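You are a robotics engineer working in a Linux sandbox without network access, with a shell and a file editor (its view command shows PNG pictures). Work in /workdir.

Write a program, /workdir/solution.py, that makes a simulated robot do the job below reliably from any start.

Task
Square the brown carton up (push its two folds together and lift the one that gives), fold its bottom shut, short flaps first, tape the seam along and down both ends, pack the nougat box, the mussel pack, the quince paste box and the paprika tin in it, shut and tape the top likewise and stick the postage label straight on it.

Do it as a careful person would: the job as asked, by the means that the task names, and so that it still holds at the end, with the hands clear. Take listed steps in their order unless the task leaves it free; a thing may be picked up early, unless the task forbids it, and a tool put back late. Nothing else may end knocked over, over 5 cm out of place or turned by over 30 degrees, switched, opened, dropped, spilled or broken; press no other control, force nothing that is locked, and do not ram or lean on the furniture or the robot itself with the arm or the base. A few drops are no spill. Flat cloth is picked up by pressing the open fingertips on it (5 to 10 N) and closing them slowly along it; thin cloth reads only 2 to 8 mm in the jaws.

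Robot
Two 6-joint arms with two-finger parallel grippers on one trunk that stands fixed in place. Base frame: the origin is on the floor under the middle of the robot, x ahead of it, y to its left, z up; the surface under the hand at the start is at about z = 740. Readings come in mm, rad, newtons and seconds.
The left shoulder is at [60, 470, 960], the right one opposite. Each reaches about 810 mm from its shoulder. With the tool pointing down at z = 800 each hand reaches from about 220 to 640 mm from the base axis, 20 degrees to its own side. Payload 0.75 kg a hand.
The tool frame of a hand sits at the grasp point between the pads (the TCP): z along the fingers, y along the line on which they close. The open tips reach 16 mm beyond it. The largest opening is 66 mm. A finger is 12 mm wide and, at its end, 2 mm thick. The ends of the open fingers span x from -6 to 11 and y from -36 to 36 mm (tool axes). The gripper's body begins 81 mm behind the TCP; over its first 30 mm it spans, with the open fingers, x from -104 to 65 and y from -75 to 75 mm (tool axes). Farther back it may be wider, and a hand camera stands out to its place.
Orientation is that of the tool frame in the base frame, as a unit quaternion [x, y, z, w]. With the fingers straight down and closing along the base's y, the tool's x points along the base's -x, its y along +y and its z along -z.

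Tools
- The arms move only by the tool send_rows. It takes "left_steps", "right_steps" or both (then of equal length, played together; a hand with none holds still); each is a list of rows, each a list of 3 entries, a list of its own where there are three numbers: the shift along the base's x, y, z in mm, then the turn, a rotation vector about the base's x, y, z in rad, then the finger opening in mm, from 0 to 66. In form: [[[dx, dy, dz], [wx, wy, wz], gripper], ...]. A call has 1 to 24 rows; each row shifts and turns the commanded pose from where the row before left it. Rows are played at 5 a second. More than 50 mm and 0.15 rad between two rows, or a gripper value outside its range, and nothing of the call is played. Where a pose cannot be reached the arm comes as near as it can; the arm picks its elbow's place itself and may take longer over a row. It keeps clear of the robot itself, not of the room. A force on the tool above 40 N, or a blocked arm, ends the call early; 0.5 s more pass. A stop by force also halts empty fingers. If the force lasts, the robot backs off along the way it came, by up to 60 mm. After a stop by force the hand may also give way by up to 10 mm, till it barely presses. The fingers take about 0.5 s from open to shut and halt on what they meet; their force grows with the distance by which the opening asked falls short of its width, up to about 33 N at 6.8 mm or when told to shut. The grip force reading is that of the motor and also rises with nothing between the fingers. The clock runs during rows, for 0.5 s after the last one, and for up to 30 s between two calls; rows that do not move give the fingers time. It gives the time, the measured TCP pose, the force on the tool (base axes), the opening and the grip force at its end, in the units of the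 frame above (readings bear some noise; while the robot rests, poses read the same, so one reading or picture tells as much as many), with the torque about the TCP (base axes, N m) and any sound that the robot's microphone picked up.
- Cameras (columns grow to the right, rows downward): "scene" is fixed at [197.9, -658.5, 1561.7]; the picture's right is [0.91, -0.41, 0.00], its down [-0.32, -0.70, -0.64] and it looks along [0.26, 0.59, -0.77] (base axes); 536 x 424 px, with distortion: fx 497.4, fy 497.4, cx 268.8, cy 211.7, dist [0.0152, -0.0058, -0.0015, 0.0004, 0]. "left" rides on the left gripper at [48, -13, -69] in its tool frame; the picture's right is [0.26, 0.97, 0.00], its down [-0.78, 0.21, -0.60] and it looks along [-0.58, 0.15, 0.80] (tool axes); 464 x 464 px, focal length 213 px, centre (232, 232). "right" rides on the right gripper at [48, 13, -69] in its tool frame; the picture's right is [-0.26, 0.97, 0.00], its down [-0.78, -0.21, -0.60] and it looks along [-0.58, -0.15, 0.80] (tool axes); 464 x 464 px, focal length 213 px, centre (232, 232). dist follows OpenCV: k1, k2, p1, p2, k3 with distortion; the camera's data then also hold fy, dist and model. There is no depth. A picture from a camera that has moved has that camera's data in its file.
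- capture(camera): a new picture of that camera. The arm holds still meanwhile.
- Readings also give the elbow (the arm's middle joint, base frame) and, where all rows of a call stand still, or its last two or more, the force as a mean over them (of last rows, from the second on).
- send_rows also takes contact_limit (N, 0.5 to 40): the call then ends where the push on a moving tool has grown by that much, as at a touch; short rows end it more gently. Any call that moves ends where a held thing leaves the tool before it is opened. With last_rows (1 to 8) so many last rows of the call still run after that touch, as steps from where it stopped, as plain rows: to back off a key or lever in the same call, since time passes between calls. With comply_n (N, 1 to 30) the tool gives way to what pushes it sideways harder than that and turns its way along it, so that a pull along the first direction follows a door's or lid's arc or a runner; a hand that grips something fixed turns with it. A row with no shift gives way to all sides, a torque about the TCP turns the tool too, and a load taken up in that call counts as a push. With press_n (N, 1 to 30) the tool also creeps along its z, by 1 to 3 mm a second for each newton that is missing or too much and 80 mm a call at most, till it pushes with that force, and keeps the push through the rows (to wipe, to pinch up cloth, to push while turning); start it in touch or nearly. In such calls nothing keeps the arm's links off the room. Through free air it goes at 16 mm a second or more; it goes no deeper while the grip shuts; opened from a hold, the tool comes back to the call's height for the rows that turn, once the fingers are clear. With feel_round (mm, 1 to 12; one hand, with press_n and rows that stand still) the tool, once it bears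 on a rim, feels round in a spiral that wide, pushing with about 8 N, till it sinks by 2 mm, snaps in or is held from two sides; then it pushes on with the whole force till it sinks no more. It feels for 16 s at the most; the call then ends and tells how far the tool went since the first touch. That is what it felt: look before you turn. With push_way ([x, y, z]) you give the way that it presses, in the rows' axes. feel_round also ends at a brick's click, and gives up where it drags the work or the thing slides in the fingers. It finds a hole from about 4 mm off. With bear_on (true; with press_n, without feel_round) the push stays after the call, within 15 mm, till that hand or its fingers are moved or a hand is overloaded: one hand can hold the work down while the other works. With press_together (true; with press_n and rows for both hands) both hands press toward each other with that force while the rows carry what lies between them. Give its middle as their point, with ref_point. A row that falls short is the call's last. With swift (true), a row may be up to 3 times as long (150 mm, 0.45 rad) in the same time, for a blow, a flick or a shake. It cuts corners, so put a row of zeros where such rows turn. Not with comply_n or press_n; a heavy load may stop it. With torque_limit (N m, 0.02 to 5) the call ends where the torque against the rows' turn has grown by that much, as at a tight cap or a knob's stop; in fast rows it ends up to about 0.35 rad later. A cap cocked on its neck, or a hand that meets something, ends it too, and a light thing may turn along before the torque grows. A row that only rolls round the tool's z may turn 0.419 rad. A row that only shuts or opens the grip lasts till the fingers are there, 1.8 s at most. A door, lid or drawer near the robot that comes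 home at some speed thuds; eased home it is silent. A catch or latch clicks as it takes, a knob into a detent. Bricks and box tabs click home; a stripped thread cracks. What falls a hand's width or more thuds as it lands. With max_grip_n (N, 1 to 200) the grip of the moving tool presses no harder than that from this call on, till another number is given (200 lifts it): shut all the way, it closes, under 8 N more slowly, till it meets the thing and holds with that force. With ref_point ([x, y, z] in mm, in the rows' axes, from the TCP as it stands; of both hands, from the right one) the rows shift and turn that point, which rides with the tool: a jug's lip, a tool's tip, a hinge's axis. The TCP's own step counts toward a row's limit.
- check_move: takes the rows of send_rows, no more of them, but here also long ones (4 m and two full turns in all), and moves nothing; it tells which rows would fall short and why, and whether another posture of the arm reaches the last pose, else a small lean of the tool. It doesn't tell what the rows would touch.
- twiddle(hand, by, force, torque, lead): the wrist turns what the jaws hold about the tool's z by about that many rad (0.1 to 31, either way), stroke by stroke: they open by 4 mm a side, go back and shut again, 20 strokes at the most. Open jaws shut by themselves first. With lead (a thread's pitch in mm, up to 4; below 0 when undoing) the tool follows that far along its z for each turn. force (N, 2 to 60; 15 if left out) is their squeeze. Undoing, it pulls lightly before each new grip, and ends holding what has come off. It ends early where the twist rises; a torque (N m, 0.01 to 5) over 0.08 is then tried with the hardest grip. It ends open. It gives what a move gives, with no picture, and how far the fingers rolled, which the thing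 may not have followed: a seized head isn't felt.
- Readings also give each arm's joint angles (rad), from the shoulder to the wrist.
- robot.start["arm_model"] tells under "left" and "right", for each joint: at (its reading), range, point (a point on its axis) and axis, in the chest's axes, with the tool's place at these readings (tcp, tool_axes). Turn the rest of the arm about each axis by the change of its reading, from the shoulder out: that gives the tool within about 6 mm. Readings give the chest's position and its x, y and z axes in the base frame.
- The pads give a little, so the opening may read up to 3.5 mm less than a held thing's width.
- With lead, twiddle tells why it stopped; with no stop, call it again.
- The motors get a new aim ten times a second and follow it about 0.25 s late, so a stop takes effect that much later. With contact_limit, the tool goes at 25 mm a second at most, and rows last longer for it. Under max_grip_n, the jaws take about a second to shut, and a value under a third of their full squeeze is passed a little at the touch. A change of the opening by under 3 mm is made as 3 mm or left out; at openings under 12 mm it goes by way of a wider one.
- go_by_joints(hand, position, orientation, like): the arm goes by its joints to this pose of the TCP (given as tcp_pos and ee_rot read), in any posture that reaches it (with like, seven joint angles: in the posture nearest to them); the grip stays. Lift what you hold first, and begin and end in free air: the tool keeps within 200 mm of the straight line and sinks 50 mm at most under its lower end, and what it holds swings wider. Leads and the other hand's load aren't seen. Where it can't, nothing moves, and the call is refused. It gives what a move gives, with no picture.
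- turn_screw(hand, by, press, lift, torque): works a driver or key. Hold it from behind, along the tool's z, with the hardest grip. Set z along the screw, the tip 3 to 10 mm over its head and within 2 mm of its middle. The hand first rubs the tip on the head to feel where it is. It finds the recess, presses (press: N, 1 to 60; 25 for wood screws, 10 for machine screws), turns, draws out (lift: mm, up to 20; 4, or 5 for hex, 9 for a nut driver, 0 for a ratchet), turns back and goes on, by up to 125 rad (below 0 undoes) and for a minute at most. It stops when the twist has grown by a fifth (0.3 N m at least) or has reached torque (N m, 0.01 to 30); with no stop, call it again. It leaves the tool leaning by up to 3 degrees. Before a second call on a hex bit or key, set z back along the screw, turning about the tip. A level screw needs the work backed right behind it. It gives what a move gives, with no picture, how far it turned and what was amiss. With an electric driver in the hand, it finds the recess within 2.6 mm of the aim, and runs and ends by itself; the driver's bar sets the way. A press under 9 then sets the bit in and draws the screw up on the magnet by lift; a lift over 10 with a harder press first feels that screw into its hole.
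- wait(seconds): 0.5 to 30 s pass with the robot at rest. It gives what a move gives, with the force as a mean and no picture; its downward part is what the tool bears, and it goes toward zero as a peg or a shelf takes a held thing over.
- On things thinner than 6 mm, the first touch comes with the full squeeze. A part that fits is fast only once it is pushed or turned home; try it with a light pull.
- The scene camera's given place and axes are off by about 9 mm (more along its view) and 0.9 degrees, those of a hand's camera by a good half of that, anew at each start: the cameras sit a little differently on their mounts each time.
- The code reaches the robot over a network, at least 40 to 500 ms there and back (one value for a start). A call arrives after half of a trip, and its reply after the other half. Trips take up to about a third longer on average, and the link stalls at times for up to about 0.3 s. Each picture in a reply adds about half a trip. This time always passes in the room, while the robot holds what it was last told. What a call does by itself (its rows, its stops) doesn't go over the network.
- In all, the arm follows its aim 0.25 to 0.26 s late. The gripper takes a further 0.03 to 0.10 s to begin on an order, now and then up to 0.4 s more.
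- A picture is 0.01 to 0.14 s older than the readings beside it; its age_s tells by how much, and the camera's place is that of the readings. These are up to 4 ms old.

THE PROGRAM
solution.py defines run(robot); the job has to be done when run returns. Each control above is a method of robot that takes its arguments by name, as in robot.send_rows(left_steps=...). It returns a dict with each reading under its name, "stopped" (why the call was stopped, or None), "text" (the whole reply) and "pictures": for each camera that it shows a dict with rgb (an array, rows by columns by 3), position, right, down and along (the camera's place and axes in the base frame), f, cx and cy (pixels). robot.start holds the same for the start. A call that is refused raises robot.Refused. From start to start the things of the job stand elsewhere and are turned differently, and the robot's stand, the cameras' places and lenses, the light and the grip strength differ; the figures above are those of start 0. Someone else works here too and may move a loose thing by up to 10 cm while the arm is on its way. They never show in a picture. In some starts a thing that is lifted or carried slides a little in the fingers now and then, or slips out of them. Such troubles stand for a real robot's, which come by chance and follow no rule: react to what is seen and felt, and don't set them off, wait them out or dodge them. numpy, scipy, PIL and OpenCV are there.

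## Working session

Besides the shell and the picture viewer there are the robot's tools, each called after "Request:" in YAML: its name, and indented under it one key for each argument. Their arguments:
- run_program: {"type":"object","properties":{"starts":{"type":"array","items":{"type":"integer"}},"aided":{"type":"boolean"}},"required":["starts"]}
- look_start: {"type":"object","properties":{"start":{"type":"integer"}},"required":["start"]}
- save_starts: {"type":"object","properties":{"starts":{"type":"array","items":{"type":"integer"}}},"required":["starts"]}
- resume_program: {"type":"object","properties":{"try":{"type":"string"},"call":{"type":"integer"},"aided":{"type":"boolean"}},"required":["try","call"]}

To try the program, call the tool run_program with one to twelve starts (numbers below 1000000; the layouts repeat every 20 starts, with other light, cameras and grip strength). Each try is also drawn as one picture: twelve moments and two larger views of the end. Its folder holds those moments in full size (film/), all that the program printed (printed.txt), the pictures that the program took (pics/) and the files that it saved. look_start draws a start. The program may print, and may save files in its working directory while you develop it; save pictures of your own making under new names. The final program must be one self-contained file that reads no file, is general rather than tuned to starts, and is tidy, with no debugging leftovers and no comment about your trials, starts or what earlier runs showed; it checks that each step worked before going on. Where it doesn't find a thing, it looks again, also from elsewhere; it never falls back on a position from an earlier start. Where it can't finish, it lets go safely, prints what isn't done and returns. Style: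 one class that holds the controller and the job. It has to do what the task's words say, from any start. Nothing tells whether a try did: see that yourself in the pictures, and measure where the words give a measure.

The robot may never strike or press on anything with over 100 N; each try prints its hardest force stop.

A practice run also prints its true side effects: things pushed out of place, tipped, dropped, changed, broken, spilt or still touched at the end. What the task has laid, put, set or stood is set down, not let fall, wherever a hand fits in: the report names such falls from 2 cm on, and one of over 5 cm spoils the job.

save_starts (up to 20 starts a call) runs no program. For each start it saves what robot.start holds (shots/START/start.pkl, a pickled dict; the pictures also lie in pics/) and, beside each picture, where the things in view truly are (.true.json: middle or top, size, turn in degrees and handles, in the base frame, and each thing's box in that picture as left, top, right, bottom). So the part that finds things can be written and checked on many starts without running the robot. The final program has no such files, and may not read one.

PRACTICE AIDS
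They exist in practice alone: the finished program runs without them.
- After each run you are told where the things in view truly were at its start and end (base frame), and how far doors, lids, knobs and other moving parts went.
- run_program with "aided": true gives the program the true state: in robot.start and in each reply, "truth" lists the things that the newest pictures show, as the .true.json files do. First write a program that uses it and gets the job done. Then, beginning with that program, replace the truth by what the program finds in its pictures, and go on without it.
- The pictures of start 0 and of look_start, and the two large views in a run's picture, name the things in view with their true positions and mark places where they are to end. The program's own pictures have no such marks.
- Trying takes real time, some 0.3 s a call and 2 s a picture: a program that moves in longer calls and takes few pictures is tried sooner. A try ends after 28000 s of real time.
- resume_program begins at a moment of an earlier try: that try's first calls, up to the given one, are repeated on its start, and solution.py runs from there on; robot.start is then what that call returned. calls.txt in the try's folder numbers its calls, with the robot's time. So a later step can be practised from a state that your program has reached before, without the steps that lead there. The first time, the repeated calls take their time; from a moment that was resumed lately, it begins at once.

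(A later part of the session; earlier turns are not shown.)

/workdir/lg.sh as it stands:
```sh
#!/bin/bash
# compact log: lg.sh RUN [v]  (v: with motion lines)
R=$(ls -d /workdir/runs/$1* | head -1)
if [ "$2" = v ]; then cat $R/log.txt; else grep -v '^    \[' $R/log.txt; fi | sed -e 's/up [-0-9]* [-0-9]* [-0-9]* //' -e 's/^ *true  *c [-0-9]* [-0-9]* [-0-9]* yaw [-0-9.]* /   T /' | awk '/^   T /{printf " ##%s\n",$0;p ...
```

Request:
run_program:
  starts: [165,170,171,176,179,167,174,175]
  aided: true

```text
start 165: the program ran to its end; ended at 1702 s after 1019 calls; force stops 1, the hardest at 40 N; side effects: none; picture: runs/114_start165/film.png
truly, at the start (base frame, mm): brown carton middle [358.0, -229.0, 742.0], turned -94.0 degrees; nougat box middle [448.0, 209.0, 759.0], turned 174.0 degrees; brown carton inside top [316.0, -226.0, 816.0], turned -94.0 degrees; mussel pack middle [452.0, 122.0, 762.0], turned 169.0 degrees; quince paste box middle [315.0, 40.0, 766.0], turned 168.0 degrees; paprika tin middle [331.0, 159.0, 781.0], turned 178.0 degrees; postage label middle [437.0, 8.0, 823.0], turned 172.0 degrees; label feeder middle [433.0, -17.0, 785.0], turned 172.0 degrees; parcel board middle [397.0, 89.0, 744.0], turned 172.0 degrees; brown carton back top flap middle [433.0, -379.0, 751.0], turned to 0.0 degrees (shut 90.0, open 0.0); brown carton back wall middle [348.0, -374.0, 751.0], turned to 178.0 degrees (shut 90.0, open 0.0); brown carton front top flap middle [443.0, -235.0, 742.0], turned to 0.0 degrees (shut 90.0, open 0.0); brown carton left top flap middle [441.0, -202.0, 748.0], turned to 0.0 degrees (shut 90.0, open 0.0); brown carton left wall middle [360.0, -196.0, 748.0], turned to 2.0 degrees (shut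 90.0, open 0.0); brown carton back bottom flap middle [263.0, -368.0, 751.0], turned to 0.0 degrees (shut 90.0, open 0.0); brown carton left bottom flap middle [279.0, -191.0, 748.0], turned to 0.0 degrees (shut 90.0, open 0.0)
truly, at the end (base frame, mm): brown carton middle [340.0, -256.0, 790.0], turned 177.0 degrees; postage label middle [348.0, -150.0, 840.0], turned 84.0 degrees; red tape gun middle [414.0, -579.0, 777.0], turned -3.0 degrees; tape gun board middle [412.0, -587.0, 744.0], turned -91.0 degrees; brown carton front top flap middle [343.0, -219.0, 838.0], turned to 90.3 degrees (shut 90.0, open 0.0); brown carton right top flap middle [274.0, -177.0, 834.0], turned to 90.0 degrees (shut 90.0, open 0.0); brown carton left top flap middle [414.0, -186.0, 834.0], turned to 90.0 degrees (shut 90.0, open 0.0); brown carton right wall middle [237.0, -175.0, 790.0], turned to 89.1 degrees (shut 90.0, open 0.0); brown carton back top flap middle [345.0, -144.0, 838.0], turned to 90.0 degrees (shut 90.0, open 0.0)
truly, parts that move: brown carton back top flap turns from 90 (shut) to 0 (open) degrees: 0 at the start, -86.7 to 90.3 on the way, 90 at the end; brown carton back wall turns from 90 (shut) to 0 (open) degrees: 178 at the start, 45 to 178 on the way, 90.9 at the end; brown carton front top flap turns from 90 (shut) to 0 (open) degrees: 0 at the start, -90.6 to 90.5 on the way, 90.3 at the end; brown carton left top flap turns from 90 (shut) to 0 (open) degrees: 0 at the start, -0.8 to 141.2 on the way, 90 at the end; brown carton left wall turns from 90 (shut) to 0 (open) degrees: 2 at the start, 2 to 135 on the way, 89.1 at the end; brown carton back bottom flap turns from 90 (shut) to 0 (open) degrees: 0 at the start, -6.1 to 90.1 on the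 way, 90 at the end; brown carton left bottom flap turns from 90 (shut) to 0 (open) degrees: 0 at the start, 0 to 152.7 on the way, 89.7 at the end; brown carton front bottom flap turns from 90 (shut) to 0 (open) degrees: 0 at the start, -0.4 to 90.4 on the way, 90 at the end
roll_over: stopped in row 3 (left hand): the force on the tool passed its limit at 40 N (the readings are from after the stop); the commanded pose is now the measured one
roll_over: stopped in row 3 (left hand): the arm was blocked (hand on something outside); the commanded pose is now the measured one

start 170: the program ran to its end; ended at 1583 s after 877 calls; force stops 0; side effects: none; picture: runs/114_start170/film.png
truly, at the start (base frame, mm): brown carton middle [330.0, -305.0, 742.0], turned -73.0 degrees; nougat box middle [332.0, -79.0, 759.0], turned -7.0 degrees; brown carton inside top [290.0, -317.0, 816.0], turned -73.0 degrees; mussel pack middle [330.0, 7.0, 762.0], turned -12.0 degrees; quince paste box middle [470.0, 86.0, 766.0], turned -13.0 degrees; paprika tin middle [451.0, -32.0, 781.0], turned -3.0 degrees; postage label middle [348.0, 121.0, 823.0], turned -9.0 degrees; parcel board middle [386.0, 39.0, 744.0], turned -9.0 degrees; label feeder middle [353.0, 147.0, 785.0], turned -9.0 degrees; brown carton back wall middle [373.0, -443.0, 751.0], turned to 178.0 degrees (shut 90.0, open 0.0); brown carton back bottom flap middle [291.0, -468.0, 751.0], turned to 0.0 degrees (shut 90.0, open 0.0); brown carton back top flap middle [454.0, -418.0, 751.0], turned to 0.0 degrees (shut 90.0, open 0.0); brown carton front bottom flap middle [249.0, -330.0, 742.0], turned to 0.0 degrees (shut 90.0, open 0.0); red tape gun middle [383.0, -645.0, 777.0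], turned 5.0 degrees; brown carton left top flap middle [398.0, -249.0, 748.0], turned to 0.0 degrees (shut 90.0, open 0.0); brown carton left wall middle [320.0, -273.0, 748.0], turned to 2.0 degrees (shut 90.0, open 0.0)
truly, at the end (base frame, mm): brown carton middle [395.0, -320.0, 790.0], turned 168.0 degrees; postage label middle [418.0, -285.0, 840.0], turned -105.0 degrees; red tape gun middle [388.0, -639.0, 777.0], turned 11.0 degrees; brown carton front top flap middle [402.0, -283.0, 838.0], turned to 90.3 degrees (shut 90.0, open 0.0); tape gun board middle [385.0, -657.0, 744.0], turned -85.0 degrees; brown carton right top flap middle [341.0, -232.0, 834.0], turned to 90.0 degrees (shut 90.0, open 0.0); brown carton left top flap middle [477.0, -262.0, 834.0], turned to 90.0 degrees (shut 90.0, open 0.0); brown carton right wall middle [304.0, -224.0, 790.0], turned to 89.0 degrees (shut 90.0, open 0.0); brown carton back top flap middle [416.0, -210.0, 838.0], turned to 90.3 degrees (shut 90.0, open 0.0)
truly, parts that move: brown carton back wall turns from 90 (shut) to 0 (open) degrees: 178 at the start, 45 to 178 on the way, 91 at the end; brown carton back bottom flap turns from 90 (shut) to 0 (open) degrees: 0 at the start, -11.8 to 90 on the way, 90 at the end; brown carton back top flap turns from 90 (shut) to 0 (open) degrees: 0 at the start, -84 to 90.3 on the way, 90.3 at the end; brown carton front bottom flap turns from 90 (shut) to 0 (open) degrees: 0 at the start, -6.7 to 90.4 on the way, 90 at the end; brown carton left top flap turns from 90 (shut) to 0 (open) degrees: 0 at the start, -8.6 to 142.5 on the way, 90 at the end; brown carton left wall turns from 90 (shut) to 0 (open) degrees: 2 at the start, 2 to 135 on the way, 89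 at the end; brown carton left bottom flap turns from 90 (shut) to 0 (open) degrees: 0 at the start, 0 to 152.6 on the way, 89.7 at the end; brown carton front top flap turns from 90 (shut) to 0 (open) degrees: 0 at the start, -92.9 to 90.5 on the way, 90.3 at the end
pack_next: the fingers did not get round the quince paste box

start 171: the program ran to its end; ended at 480 s after 252 calls; force stops 0; side effects: none; picture: runs/114_start171/film.png
truly, at the start (base frame, mm): nougat box middle [646.0, 78.0, 759.0], turned 92.0 degrees; brown carton inside top [459.0, -133.0, 816.0], turned -99.0 degrees; mussel pack middle [561.0, 62.0, 762.0], turned 87.0 degrees; quince paste box middle [460.0, 187.0, 766.0], turned 86.0 degrees; paprika tin middle [580.0, 188.0, 781.0], turned 96.0 degrees; postage label middle [446.0, 61.0, 823.0], turned 90.0 degrees; label feeder middle [420.0, 61.0, 785.0], turned 90.0 degrees; brown carton front bottom flap middle [416.0, -126.0, 742.0], turned to 0.0 degrees (shut 90.0, open 0.0); brown carton left bottom flap middle [425.0, -95.0, 748.0], turned to 0.0 degrees (shut 90.0, open 0.0); brown carton back bottom flap middle [393.0, -269.0, 751.0], turned to 0.0 degrees (shut 90.0, open 0.0); brown carton left wall middle [506.0, -108.0, 748.0], turned to 2.0 degrees (shut 90.0, open 0.0); parcel board middle [521.0, 112.0, 744.0], turned 90.0 degrees; brown carton back wall middle [477.0, -283.0, 751.0], turned to 178.0 degrees (shut 90.0, open 0.0); brown carton left top flap middle [586.0, -121.0, 748.0], turned to 0.0 degrees (shut 90.0, open 0.0); brown carton front top flap middle [584.0, -154.0, 742.0], turned to 0.0 degrees (shut 90.0, open 0.0); brown carton back top flap middle [561.0, -297.0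, 751.0], turned to 0.0 degrees (shut 90.0, open 0.0)
truly, at the end (base frame, mm): nougat box middle [646.0, 78.0, 759.0], turned 92.0 degrees; brown carton inside top [348.0, -137.0, 816.0], turned -89.0 degrees; mussel pack middle [561.0, 62.0, 762.0], turned 87.0 degrees; quince paste box middle [460.0, 187.0, 766.0], turned 86.0 degrees; paprika tin middle [580.0, 188.0, 781.0], turned 96.0 degrees; postage label middle [446.0, 61.0, 823.0], turned 90.0 degrees; brown carton left bottom flap middle [308.0, -105.0, 748.0], turned to 1.1 degrees (shut 90.0, open 0.0); brown carton front bottom flap middle [305.0, -138.0, 742.0], turned to -0.7 degrees (shut 90.0, open 0.0); brown carton back bottom flap middle [309.0, -283.0, 751.0], turned to 0.0 degrees (shut 90.0, open 0.0); brown carton back wall middle [394.0, -281.0, 751.0], turned to 178.0 degrees (shut 90.0, open 0.0); brown carton left wall middle [390.0, -103.0, 748.0], turned to 2.0 degrees (shut 90.0, open 0.0); label feeder middle [420.0, 61.0, 785.0], turned 90.0 degrees; brown carton back top flap middle [479.0, -279.0, 750.0], turned to 0.3 degrees (shut 90.0, open 0.0); brown carton left top flap middle [471.0, -101.0, 748.0], turned to -0.0 degrees (shut 90.0, open 0.0); brown carton front top flap middle [475.0, -134.0, 742.0], turned to 0.2 degrees (shut 90.0, open 0.0); red tape gun middle [491.0, -471.0, 777.0], turned -5.0 degrees
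truly, parts that move: brown carton front bottom flap turns from 90 (shut) to 0 (open) degrees: 0 at the start, -0.7 to 0 on the way, -0.7 at the end; brown carton left bottom flap turns from 90 (shut) to 0 (open) degrees: 0 at the start, 0 to 1.1 on the way, 1.1 at the end; brown carton back bottom flap turns from 90 (shut) to 0 (open) degrees: 0 at the start, 0 to 0 on the way, 0 at the end; brown carton left wall turns from 90 (shut) to 0 (open) degrees: 2 at the start, 2 to 2 on the way, 2 at the end; brown carton back wall turns from 90 (shut) to 0 (open) degrees: 178 at the start, 178 to 178 on the way, 178 at the end; brown carton left top flap turns from 90 (shut) to 0 (open) degrees: 0 at the start, 0 to 0 on the way, -0 at the end; brown carton front top flap turns from 90 (shut) to 0 (open) degrees: 0 at the start, 0 to 0.2 on the way, 0.2 at the end; brown carton back top flap turns from 90 (shut) to 0 (open) degrees: 0 at the start, 0 to 0.6 on the way, 0.3 at the end
open_up: the carton fell flat again
open_up: the carton fell flat again
open_up: the left tips went over the fold
open_up: the left tips went over the fold
open_up: the left tips went over the fold

start 176: the program ran to its end; ended at 1910 s after 903 calls; force stops 0; side effects: none; picture: runs/114_start176/film.png
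truly, at the start (base frame, mm): nougat box middle [578.0, 4.0, 759.0], turned 89.0 degrees; brown carton inside top [438.0, -253.0, 816.0], turned -100.0 degrees; mussel pack middle [492.0, -6.0, 762.0], turned 84.0 degrees; quince paste box middle [399.0, 124.0, 766.0], turned 83.0 degrees; paprika tin middle [519.0, 118.0, 781.0], turned 93.0 degrees; postage label middle [377.0, 0.0, 823.0], turned 87.0 degrees; brown carton back bottom flap middle [370.0, -388.0, 751.0], turned to 0.0 degrees (shut 90.0, open 0.0); brown carton back wall middle [454.0, -404.0, 751.0], turned to 178.0 degrees (shut 90.0, open 0.0); brown carton front bottom flap middle [396.0, -246.0, 742.0], turned to 0.0 degrees (shut 90.0, open 0.0); label feeder middle [351.0, 2.0, 785.0], turned 87.0 degrees; brown carton left bottom flap middle [405.0, -214.0, 748.0], turned to 0.0 degrees (shut 90.0, open 0.0); brown carton back top flap middle [537.0, -419.0, 751.0], turned to 0.0 degrees (shut 90.0, open 0.0); brown carton left wall middle [485.0, -229.0, 748.0], turned to 2.0 degrees (shut 90.0, open 0.0); brown carton front top flap middle [563.0, -276.0, 742.0], turned to 0.0 degrees (shut 90.0, open 0.0); brown carton left top flap middle [565.0, -243.0, 748.0], turned to 0.0 degrees (shut 90.0, open 0.0); red tape gun middle [448.0, -625.0, 777.0], turned 6.0 degrees
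truly, at the end (base frame, mm): brown carton middle [351.0, -300.0, 790.0], turned 166.0 degrees; postage label middle [362.0, -263.0, 840.0], turned 76.0 degrees; brown carton front top flap middle [360.0, -264.0, 838.0], turned to 90.4 degrees (shut 90.0, open 0.0); red tape gun middle [454.0, -628.0, 777.0], turned 4.0 degrees; tape gun board middle [450.0, -637.0, 744.0], turned -84.0 degrees; brown carton right top flap middle [299.0, -210.0, 834.0], turned to 90.6 degrees (shut 90.0, open 0.0); brown carton left top flap middle [435.0, -245.0, 834.0], turned to 90.4 degrees (shut 90.0, open 0.0); brown carton back top flap middle [374.0, -191.0, 838.0], turned to 90.3 degrees (shut 90.0, open 0.0); brown carton right wall middle [263.0, -202.0, 790.0], turned to 88.5 degrees (shut 90.0, open 0.0)
truly, parts that move: brown carton back bottom flap turns from 90 (shut) to 0 (open) degrees: 0 at the start, -5.7 to 90.4 on the way, 90 at the end; brown carton back wall turns from 90 (shut) to 0 (open) degrees: 178 at the start, 45 to 178 on the way, 91.5 at the end; brown carton front bottom flap turns from 90 (shut) to 0 (open) degrees: 0 at the start, 0 to 90.4 on the way, 90 at the end; brown carton left bottom flap turns from 90 (shut) to 0 (open) degrees: 0 at the start, 0 to 152.8 on the way, 89.7 at the end; brown carton back top flap turns from 90 (shut) to 0 (open) degrees: 0 at the start, -88.5 to 90.5 on the way, 90.3 at the end; brown carton left wall turns from 90 (shut) to 0 (open) degrees: 2 at the start, 2 to 135 on the way, 88.5 at the end; brown carton front top flap turns from 90 (shut) to 0 (open) degrees: 0 at the start, -91 to 90.6 on the way, 90.4 at the end; brown carton left top flap turns from 90 (shut) to 0 (open) degrees: 0 at the start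, -1.4 to 142.4 on the way, 90.4 at the end
pack_next: stopped in row 3 (right hand): the held thing left the tool; the commanded pose is now the measured one

start 179: the program ran to its end; ended at 1708 s after 907 calls; force stops 0; side effects: none; picture: runs/114_start179/film.png
truly, at the start (base frame, mm): brown carton middle [451.0, -244.0, 742.0], turned -95.0 degrees; nougat box middle [489.0, 204.0, 759.0], turned -177.0 degrees; brown carton inside top [409.0, -240.0, 816.0], turned -95.0 degrees; mussel pack middle [505.0, 119.0, 762.0], turned 178.0 degrees; quince paste box middle [381.0, 18.0, 766.0], turned 177.0 degrees; paprika tin middle [380.0, 138.0, 781.0], turned -173.0 degrees; postage label middle [506.0, 4.0, 823.0], turned -179.0 degrees; parcel board middle [456.0, 79.0, 744.0], turned -179.0 degrees; label feeder middle [507.0, -22.0, 785.0], turned -179.0 degrees; brown carton left bottom flap middle [373.0, -204.0, 748.0], turned to 0.0 degrees (shut 90.0, open 0.0); brown carton front bottom flap middle [367.0, -237.0, 742.0], turned to 0.0 degrees (shut 90.0, open 0.0); brown carton left wall middle [454.0, -212.0, 748.0], turned to 2.0 degrees (shut 90.0, open 0.0); brown carton back bottom flap middle [354.0, -381.0, 751.0], turned to 0.0 degrees (shut 90.0, open 0.0); brown carton left top flap middle [535.0, -219.0, 748.0], turned to 0.0 degrees (shut 90.0, open 0.0); brown carton front top flap middle [536.0, -252.0, 742.0], turned to 0.0 degrees (shut 90.0, open 0.0); brown carton back wall middle [439.0, -388.0, 751.0], turned to 178.0 degrees (shut 90.0, open 0.0)
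truly, at the end (base frame, mm): brown carton middle [352.0, -261.0, 790.0], turned 179.0 degrees; postage label middle [322.0, -151.0, 840.0], turned 88.0 degrees; red tape gun middle [420.0, -667.0, 777.0], turned 3.0 degrees; tape gun board middle [414.0, -675.0, 744.0], turned -84.0 degrees; brown carton front top flap middle [353.0, -224.0, 838.0], turned to 90.3 degrees (shut 90.0, open 0.0); brown carton right top flap middle [283.0, -184.0, 834.0], turned to 90.0 degrees (shut 90.0, open 0.0); brown carton right wall middle [246.0, -184.0, 790.0], turned to 88.6 degrees (shut 90.0, open 0.0); brown carton back top flap middle [352.0, -149.0, 838.0], turned to 90.3 degrees (shut 90.0, open 0.0)
truly, parts that move: brown carton left bottom flap turns from 90 (shut) to 0 (open) degrees: 0 at the start, 0 to 151.4 on the way, 89.7 at the end; brown carton front bottom flap turns from 90 (shut) to 0 (open) degrees: 0 at the start, -0.3 to 90.4 on the way, 90 at the end; brown carton left wall turns from 90 (shut) to 0 (open) degrees: 2 at the start, 2 to 135 on the way, 88.6 at the end; brown carton back bottom flap turns from 90 (shut) to 0 (open) degrees: 0 at the start, -6.2 to 90.3 on the way, 90 at the end; brown carton left top flap turns from 90 (shut) to 0 (open) degrees: 0 at the start, -0.3 to 142.6 on the way, 90 at the end; brown carton front top flap turns from 90 (shut) to 0 (open) degrees: 0 at the start, -92.4 to 90.4 on the way, 90.3 at the end; brown carton back wall turns from 90 (shut) to 0 (open) degrees: 178 at the start, 45 to 178 on the way, 91.4 at the end; brown carton right bottom flap turns from 90 (shut) to 0 (open) degrees: -0 at the start, -0.1 to 150.7 on the way, 89.7 at the end
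roll_over: stopped in row 3 (right hand): the arm was blocked (hand on something outside); the commanded pose is now the measured one
pack_next: the fingers did not get round the quince paste box

start 167: the program ran to its end; ended at 1692 s after 877 calls; force stops 0; side effects: none; picture: runs/114_start167/film.png
truly, at the start (base frame, mm): brown carton middle [395.0, -170.0, 742.0], turned -86.0 degrees; nougat box middle [430.0, 270.0, 759.0], turned -168.0 degrees; brown carton inside top [353.0, -173.0, 816.0], turned -86.0 degrees; mussel pack middle [460.0, 189.0, 762.0], turned -173.0 degrees; quince paste box middle [355.0, 68.0, 766.0], turned -174.0 degrees; paprika tin middle [334.0, 186.0, 781.0], turned -164.0 degrees; postage label middle [481.0, 76.0, 823.0], turned -170.0 degrees; brown carton left bottom flap middle [312.0, -143.0, 748.0], turned to 0.0 degrees (shut 90.0, open 0.0); brown carton left wall middle [393.0, -138.0, 748.0], turned to 2.0 degrees (shut 90.0, open 0.0); brown carton front bottom flap middle [310.0, -176.0, 742.0], turned to 0.0 degrees (shut 90.0, open 0.0); label feeder middle [485.0, 51.0, 785.0], turned -170.0 degrees; brown carton left top flap middle [474.0, -132.0, 748.0], turned to 0.0 degrees (shut 90.0, open 0.0); parcel board middle [418.0, 141.0, 744.0], turned -170.0 degrees; brown carton front top flap middle [480.0, -164.0, 742.0], turned to 0.0 degrees (shut 90.0, open 0.0); brown carton back bottom flap middle [320.0, -321.0, 751.0], turned to 0.0 degrees (shut 90.0, open 0.0); brown carton back wall middle [405.0, -315.0, 751.0], turned to 178.0 degrees (shut 90.0, open 0.0)
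truly, at the end (base frame, mm): brown carton middle [379.0, -208.0, 790.0], turned -174.0 degrees; postage label middle [366.0, -99.0, 840.0], turned 95.0 degrees; red tape gun middle [471.0, -555.0, 777.0], turned -1.0 degrees; tape gun board middle [468.0, -564.0, 744.0], turned -89.0 degrees; brown carton front top flap middle [375.0, -172.0, 838.0], turned to 90.3 degrees (shut 90.0, open 0.0); brown carton right top flap middle [299.0, -141.0, 834.0], turned to 90.1 degrees (shut 90.0, open 0.0)
truly, parts that move: brown carton left bottom flap turns from 90 (shut) to 0 (open) degrees: 0 at the start, 0 to 151.6 on the way, 89.7 at the end; brown carton left wall turns from 90 (shut) to 0 (open) degrees: 2 at the start, 2 to 135 on the way, 88.3 at the end; brown carton front bottom flap turns from 90 (shut) to 0 (open) degrees: 0 at the start, -1.2 to 90.4 on the way, 90 at the end; brown carton left top flap turns from 90 (shut) to 0 (open) degrees: 0 at the start, -1.4 to 142.9 on the way, 90 at the end; brown carton front top flap turns from 90 (shut) to 0 (open) degrees: 0 at the start, -92.1 to 90.5 on the way, 90.3 at the end; brown carton back bottom flap turns from 90 (shut) to 0 (open) degrees: 0 at the start, -10.7 to 90.3 on the way, 90 at the end; brown carton back wall turns from 90 (shut) to 0 (open) degrees: 178 at the start, 45 to 178 on the way, 91.7 at the end; brown carton back top flap turns from 90 (shut) to 0 (open) degrees: 0 at the start, -87.4 to 90.4 on the way, 90.3 at the end
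roll_over: stopped in row 3 (right hand): the arm was blocked (hand on something outside); the commanded pose is now the measured one

start 174: the program ran to its end; ended at 1353 s after 773 calls; force stops 0; side effects: none; picture: runs/114_start174/film.png
truly, at the start (base frame, mm): brown carton middle [390.0, -66.0, 742.0], turned -104.0 degrees; nougat box middle [501.0, 395.0, 759.0], turned 174.0 degrees; brown carton inside top [349.0, -56.0, 816.0], turned -104.0 degrees; mussel pack middle [504.0, 309.0, 762.0], turned 169.0 degrees; quince paste box middle [366.0, 227.0, 766.0], turned 168.0 degrees; paprika tin middle [383.0, 346.0, 781.0], turned 178.0 degrees; postage label middle [488.0, 195.0, 823.0], turned 172.0 degrees; brown carton left bottom flap middle [320.0, -15.0, 748.0], turned to 0.0 degrees (shut 90.0, open 0.0); brown carton front bottom flap middle [308.0, -45.0, 742.0], turned to 0.0 degrees (shut 90.0, open 0.0); label feeder middle [484.0, 169.0, 785.0], turned 172.0 degrees; brown carton left wall middle [398.0, -35.0, 748.0], turned to 2.0 degrees (shut 90.0, open 0.0); brown carton back bottom flap middle [272.0, -186.0, 751.0], turned to 0.0 degrees (shut 90.0, open 0.0); parcel board middle [449.0, 276.0, 744.0], turned 172.0 degrees; brown carton back wall middle [355.0, -207.0, 751.0], turned to 178.0 degrees (shut 90.0, open 0.0); brown carton left top flap middle [477.0, -54.0, 748.0], turned to 0.0 degrees (shut 90.0, open 0.0); brown carton front top flap middle [473.0, -87.0, 742.0], turned to 0.0 degrees (shut 90.0, open 0.0)
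truly, at the end (base frame, mm): brown carton middle [368.0, -195.0, 790.0], turned -179.0 degrees; postage label middle [366.0, -83.0, 840.0], turned 89.0 degrees; red tape gun middle [432.0, -473.0, 777.0], turned 13.0 degrees; tape gun board middle [433.0, -484.0, 744.0], turned -77.0 degrees; parcel board middle [449.0, 276.0, 744.0], turned 172.0 degrees; brown carton front top flap middle [367.0, -158.0, 838.0], turned to 90.3 degrees (shut 90.0, open 0.0)
truly, parts that move: brown carton left bottom flap turns from 90 (shut) to 0 (open) degrees: 0 at the start, 0 to 150.4 on the way, 89.7 at the end; brown carton front bottom flap turns from 90 (shut) to 0 (open) degrees: 0 at the start, -0.1 to 90.4 on the way, 90 at the end; brown carton left wall turns from 90 (shut) to 0 (open) degrees: 2 at the start, 2 to 135 on the way, 88.6 at the end; brown carton back bottom flap turns from 90 (shut) to 0 (open) degrees: 0 at the start, -1.5 to 90.3 on the way, 90 at the end; brown carton back wall turns from 90 (shut) to 0 (open) degrees: 178 at the start, 45 to 178 on the way, 91.4 at the end; brown carton left top flap turns from 90 (shut) to 0 (open) degrees: 0 at the start, -0.5 to 142.9 on the way, 90 at the end; brown carton front top flap turns from 90 (shut) to 0 (open) degrees: 0 at the start, -91.5 to 90.6 on the way, 90.3 at the end; brown carton back top flap turns from 90 (shut) to 0 (open) degrees: 0 at the start, -88.5 to 90.3 on the way, 90.3 at the end

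start 175: the program ran to its end; ended at 1331 s after 766 calls; force stops 0; side effects: none; picture: runs/114_start175/film.png
truly, at the start (base frame, mm): nougat box middle [387.0, 240.0, 759.0], turned -89.0 degrees; brown carton inside top [446.0, -74.0, 816.0], turned -111.0 degrees; mussel pack middle [472.0, 254.0, 762.0], turned -94.0 degrees; quince paste box middle [570.0, 127.0, 766.0], turned -95.0 degrees; paprika tin middle [450.0, 129.0, 781.0], turned -85.0 degrees; postage label middle [587.0, 251.0, 823.0], turned -91.0 degrees; brown carton front bottom flap middle [405.0, -58.0, 742.0], turned to -0.0 degrees (shut 90.0, open 0.0); brown carton back bottom flap middle [354.0, -194.0, 751.0], turned to 0.0 degrees (shut 90.0, open 0.0); brown carton left bottom flap middle [421.0, -29.0, 748.0], turned to 0.0 degrees (shut 90.0, open 0.0); brown carton back wall middle [434.0, -224.0, 751.0], turned to 178.0 degrees (shut 90.0, open 0.0); brown carton left wall middle [497.0, -58.0, 748.0], turned to 2.0 degrees (shut 90.0, open 0.0); parcel board middle [511.0, 203.0, 744.0], turned -91.0 degrees; brown carton left top flap middle [572.0, -87.0, 748.0], turned to 0.0 degrees (shut 90.0, open 0.0); brown carton front top flap middle [565.0, -119.0, 742.0], turned to -0.0 degrees (shut 90.0, open 0.0); brown carton back top flap middle [513.0, -254.0, 751.0], turned to 0.0 degrees (shut 90.0, open 0.0); label feeder middle [613.0, 251.0, 785.0], turned -91.0 degrees
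truly, at the end (base frame, mm): brown carton middle [387.0, -172.0, 790.0], turned 153.0 degrees; postage label middle [435.0, -74.0, 840.0], turned -116.0 degrees; red tape gun middle [502.0, -438.0, 777.0], turned -4.0 degrees; tape gun board middle [500.0, -451.0, 744.0], turned -93.0 degrees
truly, parts that move: brown carton front bottom flap turns from 90 (shut) to 0 (open) degrees: -0 at the start, -0.1 to 90.4 on the way, 90 at the end; brown carton back bottom flap turns from 90 (shut) to 0 (open) degrees: 0 at the start, -10.6 to 90.1 on the way, 90 at the end; brown carton left bottom flap turns from 90 (shut) to 0 (open) degrees: 0 at the start, 0 to 150.4 on the way, 89.7 at the end; brown carton back wall turns from 90 (shut) to 0 (open) degrees: 178 at the start, 45 to 178 on the way, 90.8 at the end; brown carton left wall turns from 90 (shut) to 0 (open) degrees: 2 at the start, 2 to 135 on the way, 89.2 at the end; brown carton left top flap turns from 90 (shut) to 0 (open) degrees: 0 at the start, -1.5 to 142.7 on the way, 89.9 at the end; brown carton front top flap turns from 90 (shut) to 0 (open) degrees: -0 at the start, -89.7 to 90.4 on the way, 90.2 at the end; brown carton back top flap turns from 90 (shut) to 0 (open) degrees: 0 at the start, -86.1 to 89.8 on the way, 89.8 at the end
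```

```bash
cd /workdir; for s in 165 170 176 179 167 174 175; do echo $s $(grep -h 'tape cover' runs/114_start$s/log.txt | tr -d '\n' | sed 's/tape cover//g') shove $(grep -c 'CK shove' runs/114_start$s/log.txt); done; W=190 ./lg.sh 114_start171 v | sed -n '/squaring/,$p' | grep -v 'withdraw\|sink:' | cut -c1-190 | head -64
```

```text
165 [1. 1. 1. 1.] [1. 1. 1. 1.] shove 1
170 [1. 1. 1. 1.] [1. 1. 1. 1.] shove 1
176 [1. 1. 0.97 1. ] [1. 1. 1. 1.] shove 0
179 [1. 1. 1. 1.] [1. 1. 1. 1.] shove 0
167 [1. 1. 0.97 1. ] [1. 1. 1. 1.] shove 1
174 [1. 1. 1. 1.] [1. 1. 1. 1.] shove 0
175 [1. 1. 1. 1.] [1. 1. 1. 1.] shove 0
== squaring the carton up t 118
  place 396 -210 -89 strain 14.8 now 496 -212 81 strain inf (13 s)
CK drag 396 -210 call 56 t 149
   [63] fit 0.37 c 497 -213 743 yaw -99.3 th 0 fl 0 0 0 0 | 0 0 0 0 (lrs, 0 s) ##   T th 2 fl 0 0 0 0 | 0 0 0 0  err 1 -1 -3 0.3
    [64] drag:1709 l 397 -104 770 e -2 3 -2 F -10 18 6 gap 0.0 | r 587 -313 770 e -1 -1 -1 F 4 2 3 gap 0.0 
    [67] drag:1711 l 398 -109 770 e 0 -2 6 F -11 18 14 gap 0.0 | r 590 -310 769 e 2 2 6 F 2 -0 10 gap 0.0 
    [68] drag:1712 l 280 -118 757 e -3 5 -7 F 7 -19 -6 gap 0.0 | r 507 -291 767 e 2 -0 4 F 14 3 0 gap 0.0 
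    [69] drag:1714 l 280 -119 760 e -3 4 -4 F 1 -3 -5 gap 0.0 | r 507 -291 767 e 2 0 4 F 13 5 -2 gap 0.0 
    [70] drag:1715 l 280 -123 825 e -2 -1 1 F -0 2 -6 gap 0.0 | r 503 -290 823 e -2 1 -0 F -2 -1 -6 gap 0.0 
   flat e 0.58 c 0.56 c 420 -192 743 yaw -100.6 th 0 fl 0 0 0 0 | 0 0 0 0 | true c 420 -193 745 yaw -100.7 up 0 0 100 th 2 fl -0 0 0 0 | 0 0 0 -0
CK drag 396 -210 call 76 t 176
   [84] fit 0.37 c 422 -193 743 yaw -100.4 th 0 fl 0 0 0 0 | 0 0 0 0 (lrs, 0 s) ##   T th 2 fl -0 0 0 0 | 0 -0 0 -0  err 2 -0 -3 0.3
    [85] drag:1709 l 341 -9 771 e 2 1 -1 F 1 -2 4 gap 0.0 | r 493 -373 773 e -2 2 2 F 3 2 4 gap 0.0 
    [89] drag:1711 l 342 -10 769 e 2 -0 5 F -5 5 14 gap 0.0 | r 496 -375 767 e 1 -0 4 F -7 -2 19 gap 0.0 
    [90] drag:1712 l 291 -43 769 e 11 3 5 F 0 16 11 gap 0.0 | r 509 -374 767 e 3 -0 4 F -8 -3 15 gap 0.0 
    [91] drag:1714 l 289 -45 769 e 9 2 5 F 1 10 8 gap 0.0 | r 510 -373 768 e 4 -0 4 F -8 -4 10 gap 0.0 
    [92] drag:1715 l 281 -44 823 e 1 3 -1 F 0 4 -6 gap 0.0 | r 504 -374 821 e -2 -1 -2 F -3 -1 -7 gap 0.0 
   flat e 0.62 c 0.65 c 399 -209 743 yaw -88.6 th 0 fl 0 0 0 0 | 0 0 0 0 | true c 399 -209 746 yaw -88.9 up -0 -1 100 th 2 fl -1 0 0 1 | 0 0 0 -0
CK open_up  call 98 t 201
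   [106] fit 0.38 c 398 -210 743 yaw -89.0 th 0 fl 0 0 0 0 | 0 0 0 0 (lrs, 0 s) ##   T th 2 fl -1 0 0 1 | 0 0 0 -0  err -1 -1 -3 -0.2
    [107] open_up:1826 l 350 -12 765 e -1 -1 1 F -5 8 5 gap 0.0 | r 403 -374 775 e -0 -2 2 F 1 -2 13 
    [113] buckle:1803 l 350 -11 758 e -1 0 0 F 4 -8 -4 gap 0.0 | r 401 -373 783 e -3 -1 -0 F 0 -0 -7 
    [114] buckle:1804 l 350 -11 758 e -1 1 0 F 4 -7 -4 gap 0.0 | r 403 -347 783 e -0 -0 -0 F -6 -2 5 
    [115] buckle:1810 l 346 -13 758 e -5 -2 0 F 2 -4 -3 gap 0.0 | r 403 -342 783 e -0 5 0 F -5 -2 4 
    [116] buckle:1813 l 340 -18 759 e -11 -7 1 F 3 -5 -4 gap 0.0 | r 399 -334 812 e -3 9 2 F -2 -2 -8 
    [117] buckle:1813 l 333 -26 761 e -18 -15 3 F -0 2 -4 gap 0.0 | r 399 -326 816 e -4 18 6 F -3 -1 -6 
    [118] buckle:1813 l 344 -16 760 e -7 -5 2 F 1 -4 -3 gap 0.0 | r 401 -321 865 e -1 3 2 F -1 1 -8 
    [119] open_up:1833 l 347 -11 758 e -4 1 0 F 3 -11 -3 gap 0.0 | r 400 -290 901 e -1 -1 1 F -0 -0 -7 
    [120] open_up:1836 l 353 -14 781 e 2 0 0 F 3 -9 -7 gap 0.0 | r 399 -259 918 e -2 -1 -0 F -1 0 -7 
    [121] open_up:1837 l 352 6 813 e 1 1 -0 F 5 -11 -6 gap 0.0 | r 398 -184 921 e -0 -0 -3 F -9 -6 0 
    [123] open_up:1839 l 351 -45 807 e -2 0 -0 F -4 12 4 gap 0.0 | r 402 -306 897 e 0 -1 -2 F 2 1 4 
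    [124] open_up:1841 l 353 -16 877 e 2 -1 -0 F 5 -11 -4 gap 0.0 | r 401 -349 971 e -2 -1 -3 F -2 2 -6 
   [129] fit 0.34 c 399 -210 759 yaw -89.0 th 12 fl 0 0 0 0 | 0 0 0 0 (lrs, 1 s) ##   T th 2 fl -1 0 0 1 | 0 0 0 -0  err -0 -1 13 -0.2
  FAILED open_up  : the carton fell flat again @ open_up:1844
   flat e 0.59 c 0.68 c 399 -210 743 yaw -88.6 th 0 fl 0 0 0 0 | 0 0 0 0 | true c 399 -209 746 yaw -88.8 up 0 -0 100 th 2 fl -1 0 0 1 | 0 0 0 -0
  place 396 -209 -89 strain 14.5 now 399 -210 -89 strain 15.3 (12 s)
CK open_up  call 135 t 267
   [142] fit 0.38 c 398 -210 743 yaw -89.4 th 0 fl 0 0 0 0 | 0 0 0 0 (lrs, 0 s) ##   T th 2 fl -1 0 0 1 | 0 0 0 -0  err -2 -1 -3 -0.5
    [143] open_up:1826 l 354 -10 764 e 3 2 0 F -2 3 5 gap 0.0 | r 401 -372 775 e -2 1 2 F -2 -1 16 
    [148] buckle:1803 l 353 -10 758 e 3 2 0 F 5 -12 -4 gap 0.0 | r 401 -372 783 e -2 1 0 F 1 0 -7 
    [149] buckle:1804 l 353 -10 758 e 2 2 0 F 4 -8 -4 gap 0.0 | r 402 -347 783 e 0 0 -0 F -8 -3 4 
    [150] buckle:1810 l 350 -11 758 e -1 1 0 F 2 -4 -3 gap 0.0 | r 402 -343 783 e -0 5 0 F -4 -2 3 
    [151] buckle:1813 l 346 -16 759 e -5 -4 2 F 2 -3 -3 gap 0.0 | r 401 -334 811 e -1 10 1 F -2 -1 -9 
    [152] buckle:1813 l 337 -25 761 e -14 -13 4 F -1 2 -4 gap 0.0 | r 400 -327 815 e -2 17 5 F 6 1 -6 
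    [153] buckle:1813 l 349 -13 759 e -2 -1 1 F 3 -8 -4 gap 0.0 | r 401 -322 863 e -1 3 -0 F -1 1 -7 
    [154] open_up:1833 l 350 -9 758 e -0 3 0 F 0 -2 -0 gap 0.0 | r 400 -290 899 e -1 0 -1 F -1 -0 -7 
    [155] open_up:1836 l 352 -13 779 e 1 3 -1 F 4 -10 -7 gap 0.0 | r 399 -259 918 e -1 -0 -0 F -0 -1 -6 
    [156] open_up:1837 l 353 5 812 e 2 1 -1 F 4 -10 -8 gap 0.0 | r 398 -186 922 e -1 -2 -2 F -9 -6 1 
    [158] open_up:1839 l 352 -44 806 e -0 2 -1 F -4 13 4 gap 0.0 | r 401 -307 898 e -0 -1 -1 F 1 0 3 
    [159] open_up:1841 l 351 -14 875 e -0 1 -2 F 6 -11 -5 gap 0.0 | r 403 -349 975 e 1 0 0 F -1 0 -7 
   [164] fit 0.34 c 399 -210 759 yaw -88.9 th 12 fl 0 0 0 0 | 0 0 0 0 (lrs, 1 s) ##   T th 2 fl -1 0 0 1 | 0 0 0 -0  err -0 -1 13 -0.1
  FAILED open_up  : the carton fell flat again @ open_up:1844
   flat e 0.58 c 0.67 c 399 -210 743 yaw -88.7 th 0 fl 0 0 0 0 | 0 0 0 0 | true c 399 -209 746 yaw -88.8 up 0 -0 100 th 2 fl -1 0 0 1 | 0 0 0 -0
  place 397 -210 -89 strain 14.6 now 399 -210 -89 strain 15.3 (14 s)
CK open_up  call 170 t 335
   [176] fit 0.38 c 398 -210 743 yaw -89.1 th 0 fl 0 0 0 0 | 0 0 0 0 (lrs, 0 s) ##   T th 2 fl -1 0 0 1 | 0 0 0 -0  err -1 -1 -3 -0.2
    [177] open_up:1826 l 352 -12 766 e 1 -0 3 F -4 8 6 gap 0.0 | r 403 -374 775 e 0 -1 2 F 1 -1 12 
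    [183] buckle:1803 l 351 -11 758 e 1 1 0 F 6 -12 -6 gap 0.0 | r 402 -374 783 e -1 -1 -0 F 3 1 -7 
    [184] buckle:1804 l 351 -10 758 e 0 2 0 F 6 -10 -4 gap 0.0 | r 402 -348 782 e -0 -0 -1 F -8 -3 4 
    [185] buckle:1809 l 351 -10 758 e 0 2 0 F 5 -10 -4 gap 0.0 | r 403 -347 783 e 1 0 -1 F -2 0 -9 
    [186] buckle:1810 l 348 -11 758 e -2 1 0 F -1 4 -2 gap 0.0 | r 403 -343 786 e 1 5 2 F 3 1 -6 
    [187] buckle:1813 l 345 -17 760 e -6 -5 3 F 0 0 -3 gap 0.0 | r 400 -335 813 e -1 9 1 F -2 -1 -8 
    [188] buckle:1813 l 338 -30 766 e -13 -18 9 F 0 0 -5 gap 0.0 | r 398 -327 815 e -4 17 4 F -2 -0 -5 
  FAILED open_up  : the left tips went over the fold @ buckle:1815 < <genexpr>:1831 < open_up:1831
```

```bash
cd /workdir; ls; wc -l src/*.py
```

```text
__pycache__
build.py
ck1.py
ck2.py
ckl.py
core.py
crop.py
dev.py
dry.py
dryall.sh
e1.py
ed.py
fl.py
fl2.py
fl3.py
ft.py
fv.py
last.sh
lg.sh
mem.py
mkmap.py
mont.py
old
pics
q.py
runs
shots
solution.py
src
start0
stub_dev.py
sv.py
t10.py
t11.py
t11b.py
t12.py
t13.py
t14.py
t15.py
t16.py
t17.py
t18.py
t19.py
t19b.py
t19c.py
t20.py
t21.py
t22.py
t5.py
t6.py
t7.py
t8.py
t9.py
topview.py
tv.py
v
vt.py
x_roll.py
x_t2.py
x_tape.py
x_var.py
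    62 src/00_head.py
   172 src/10_math.py
   115 src/12_vision.py
   131 src/14_match.py
   205 src/15_carton.py
    67 src/16_shapes.py
    98 src/17_fit.py
   381 src/20_motion.py
   252 src/30_eyes.py
   123 src/35_handling.py
   132 src/40_places.py
   226 src/50_square.py
   300 src/60_shut.py
   196 src/70_pack.py
    74 src/80_label.py
    27 src/90_job.py
  2561 total
```

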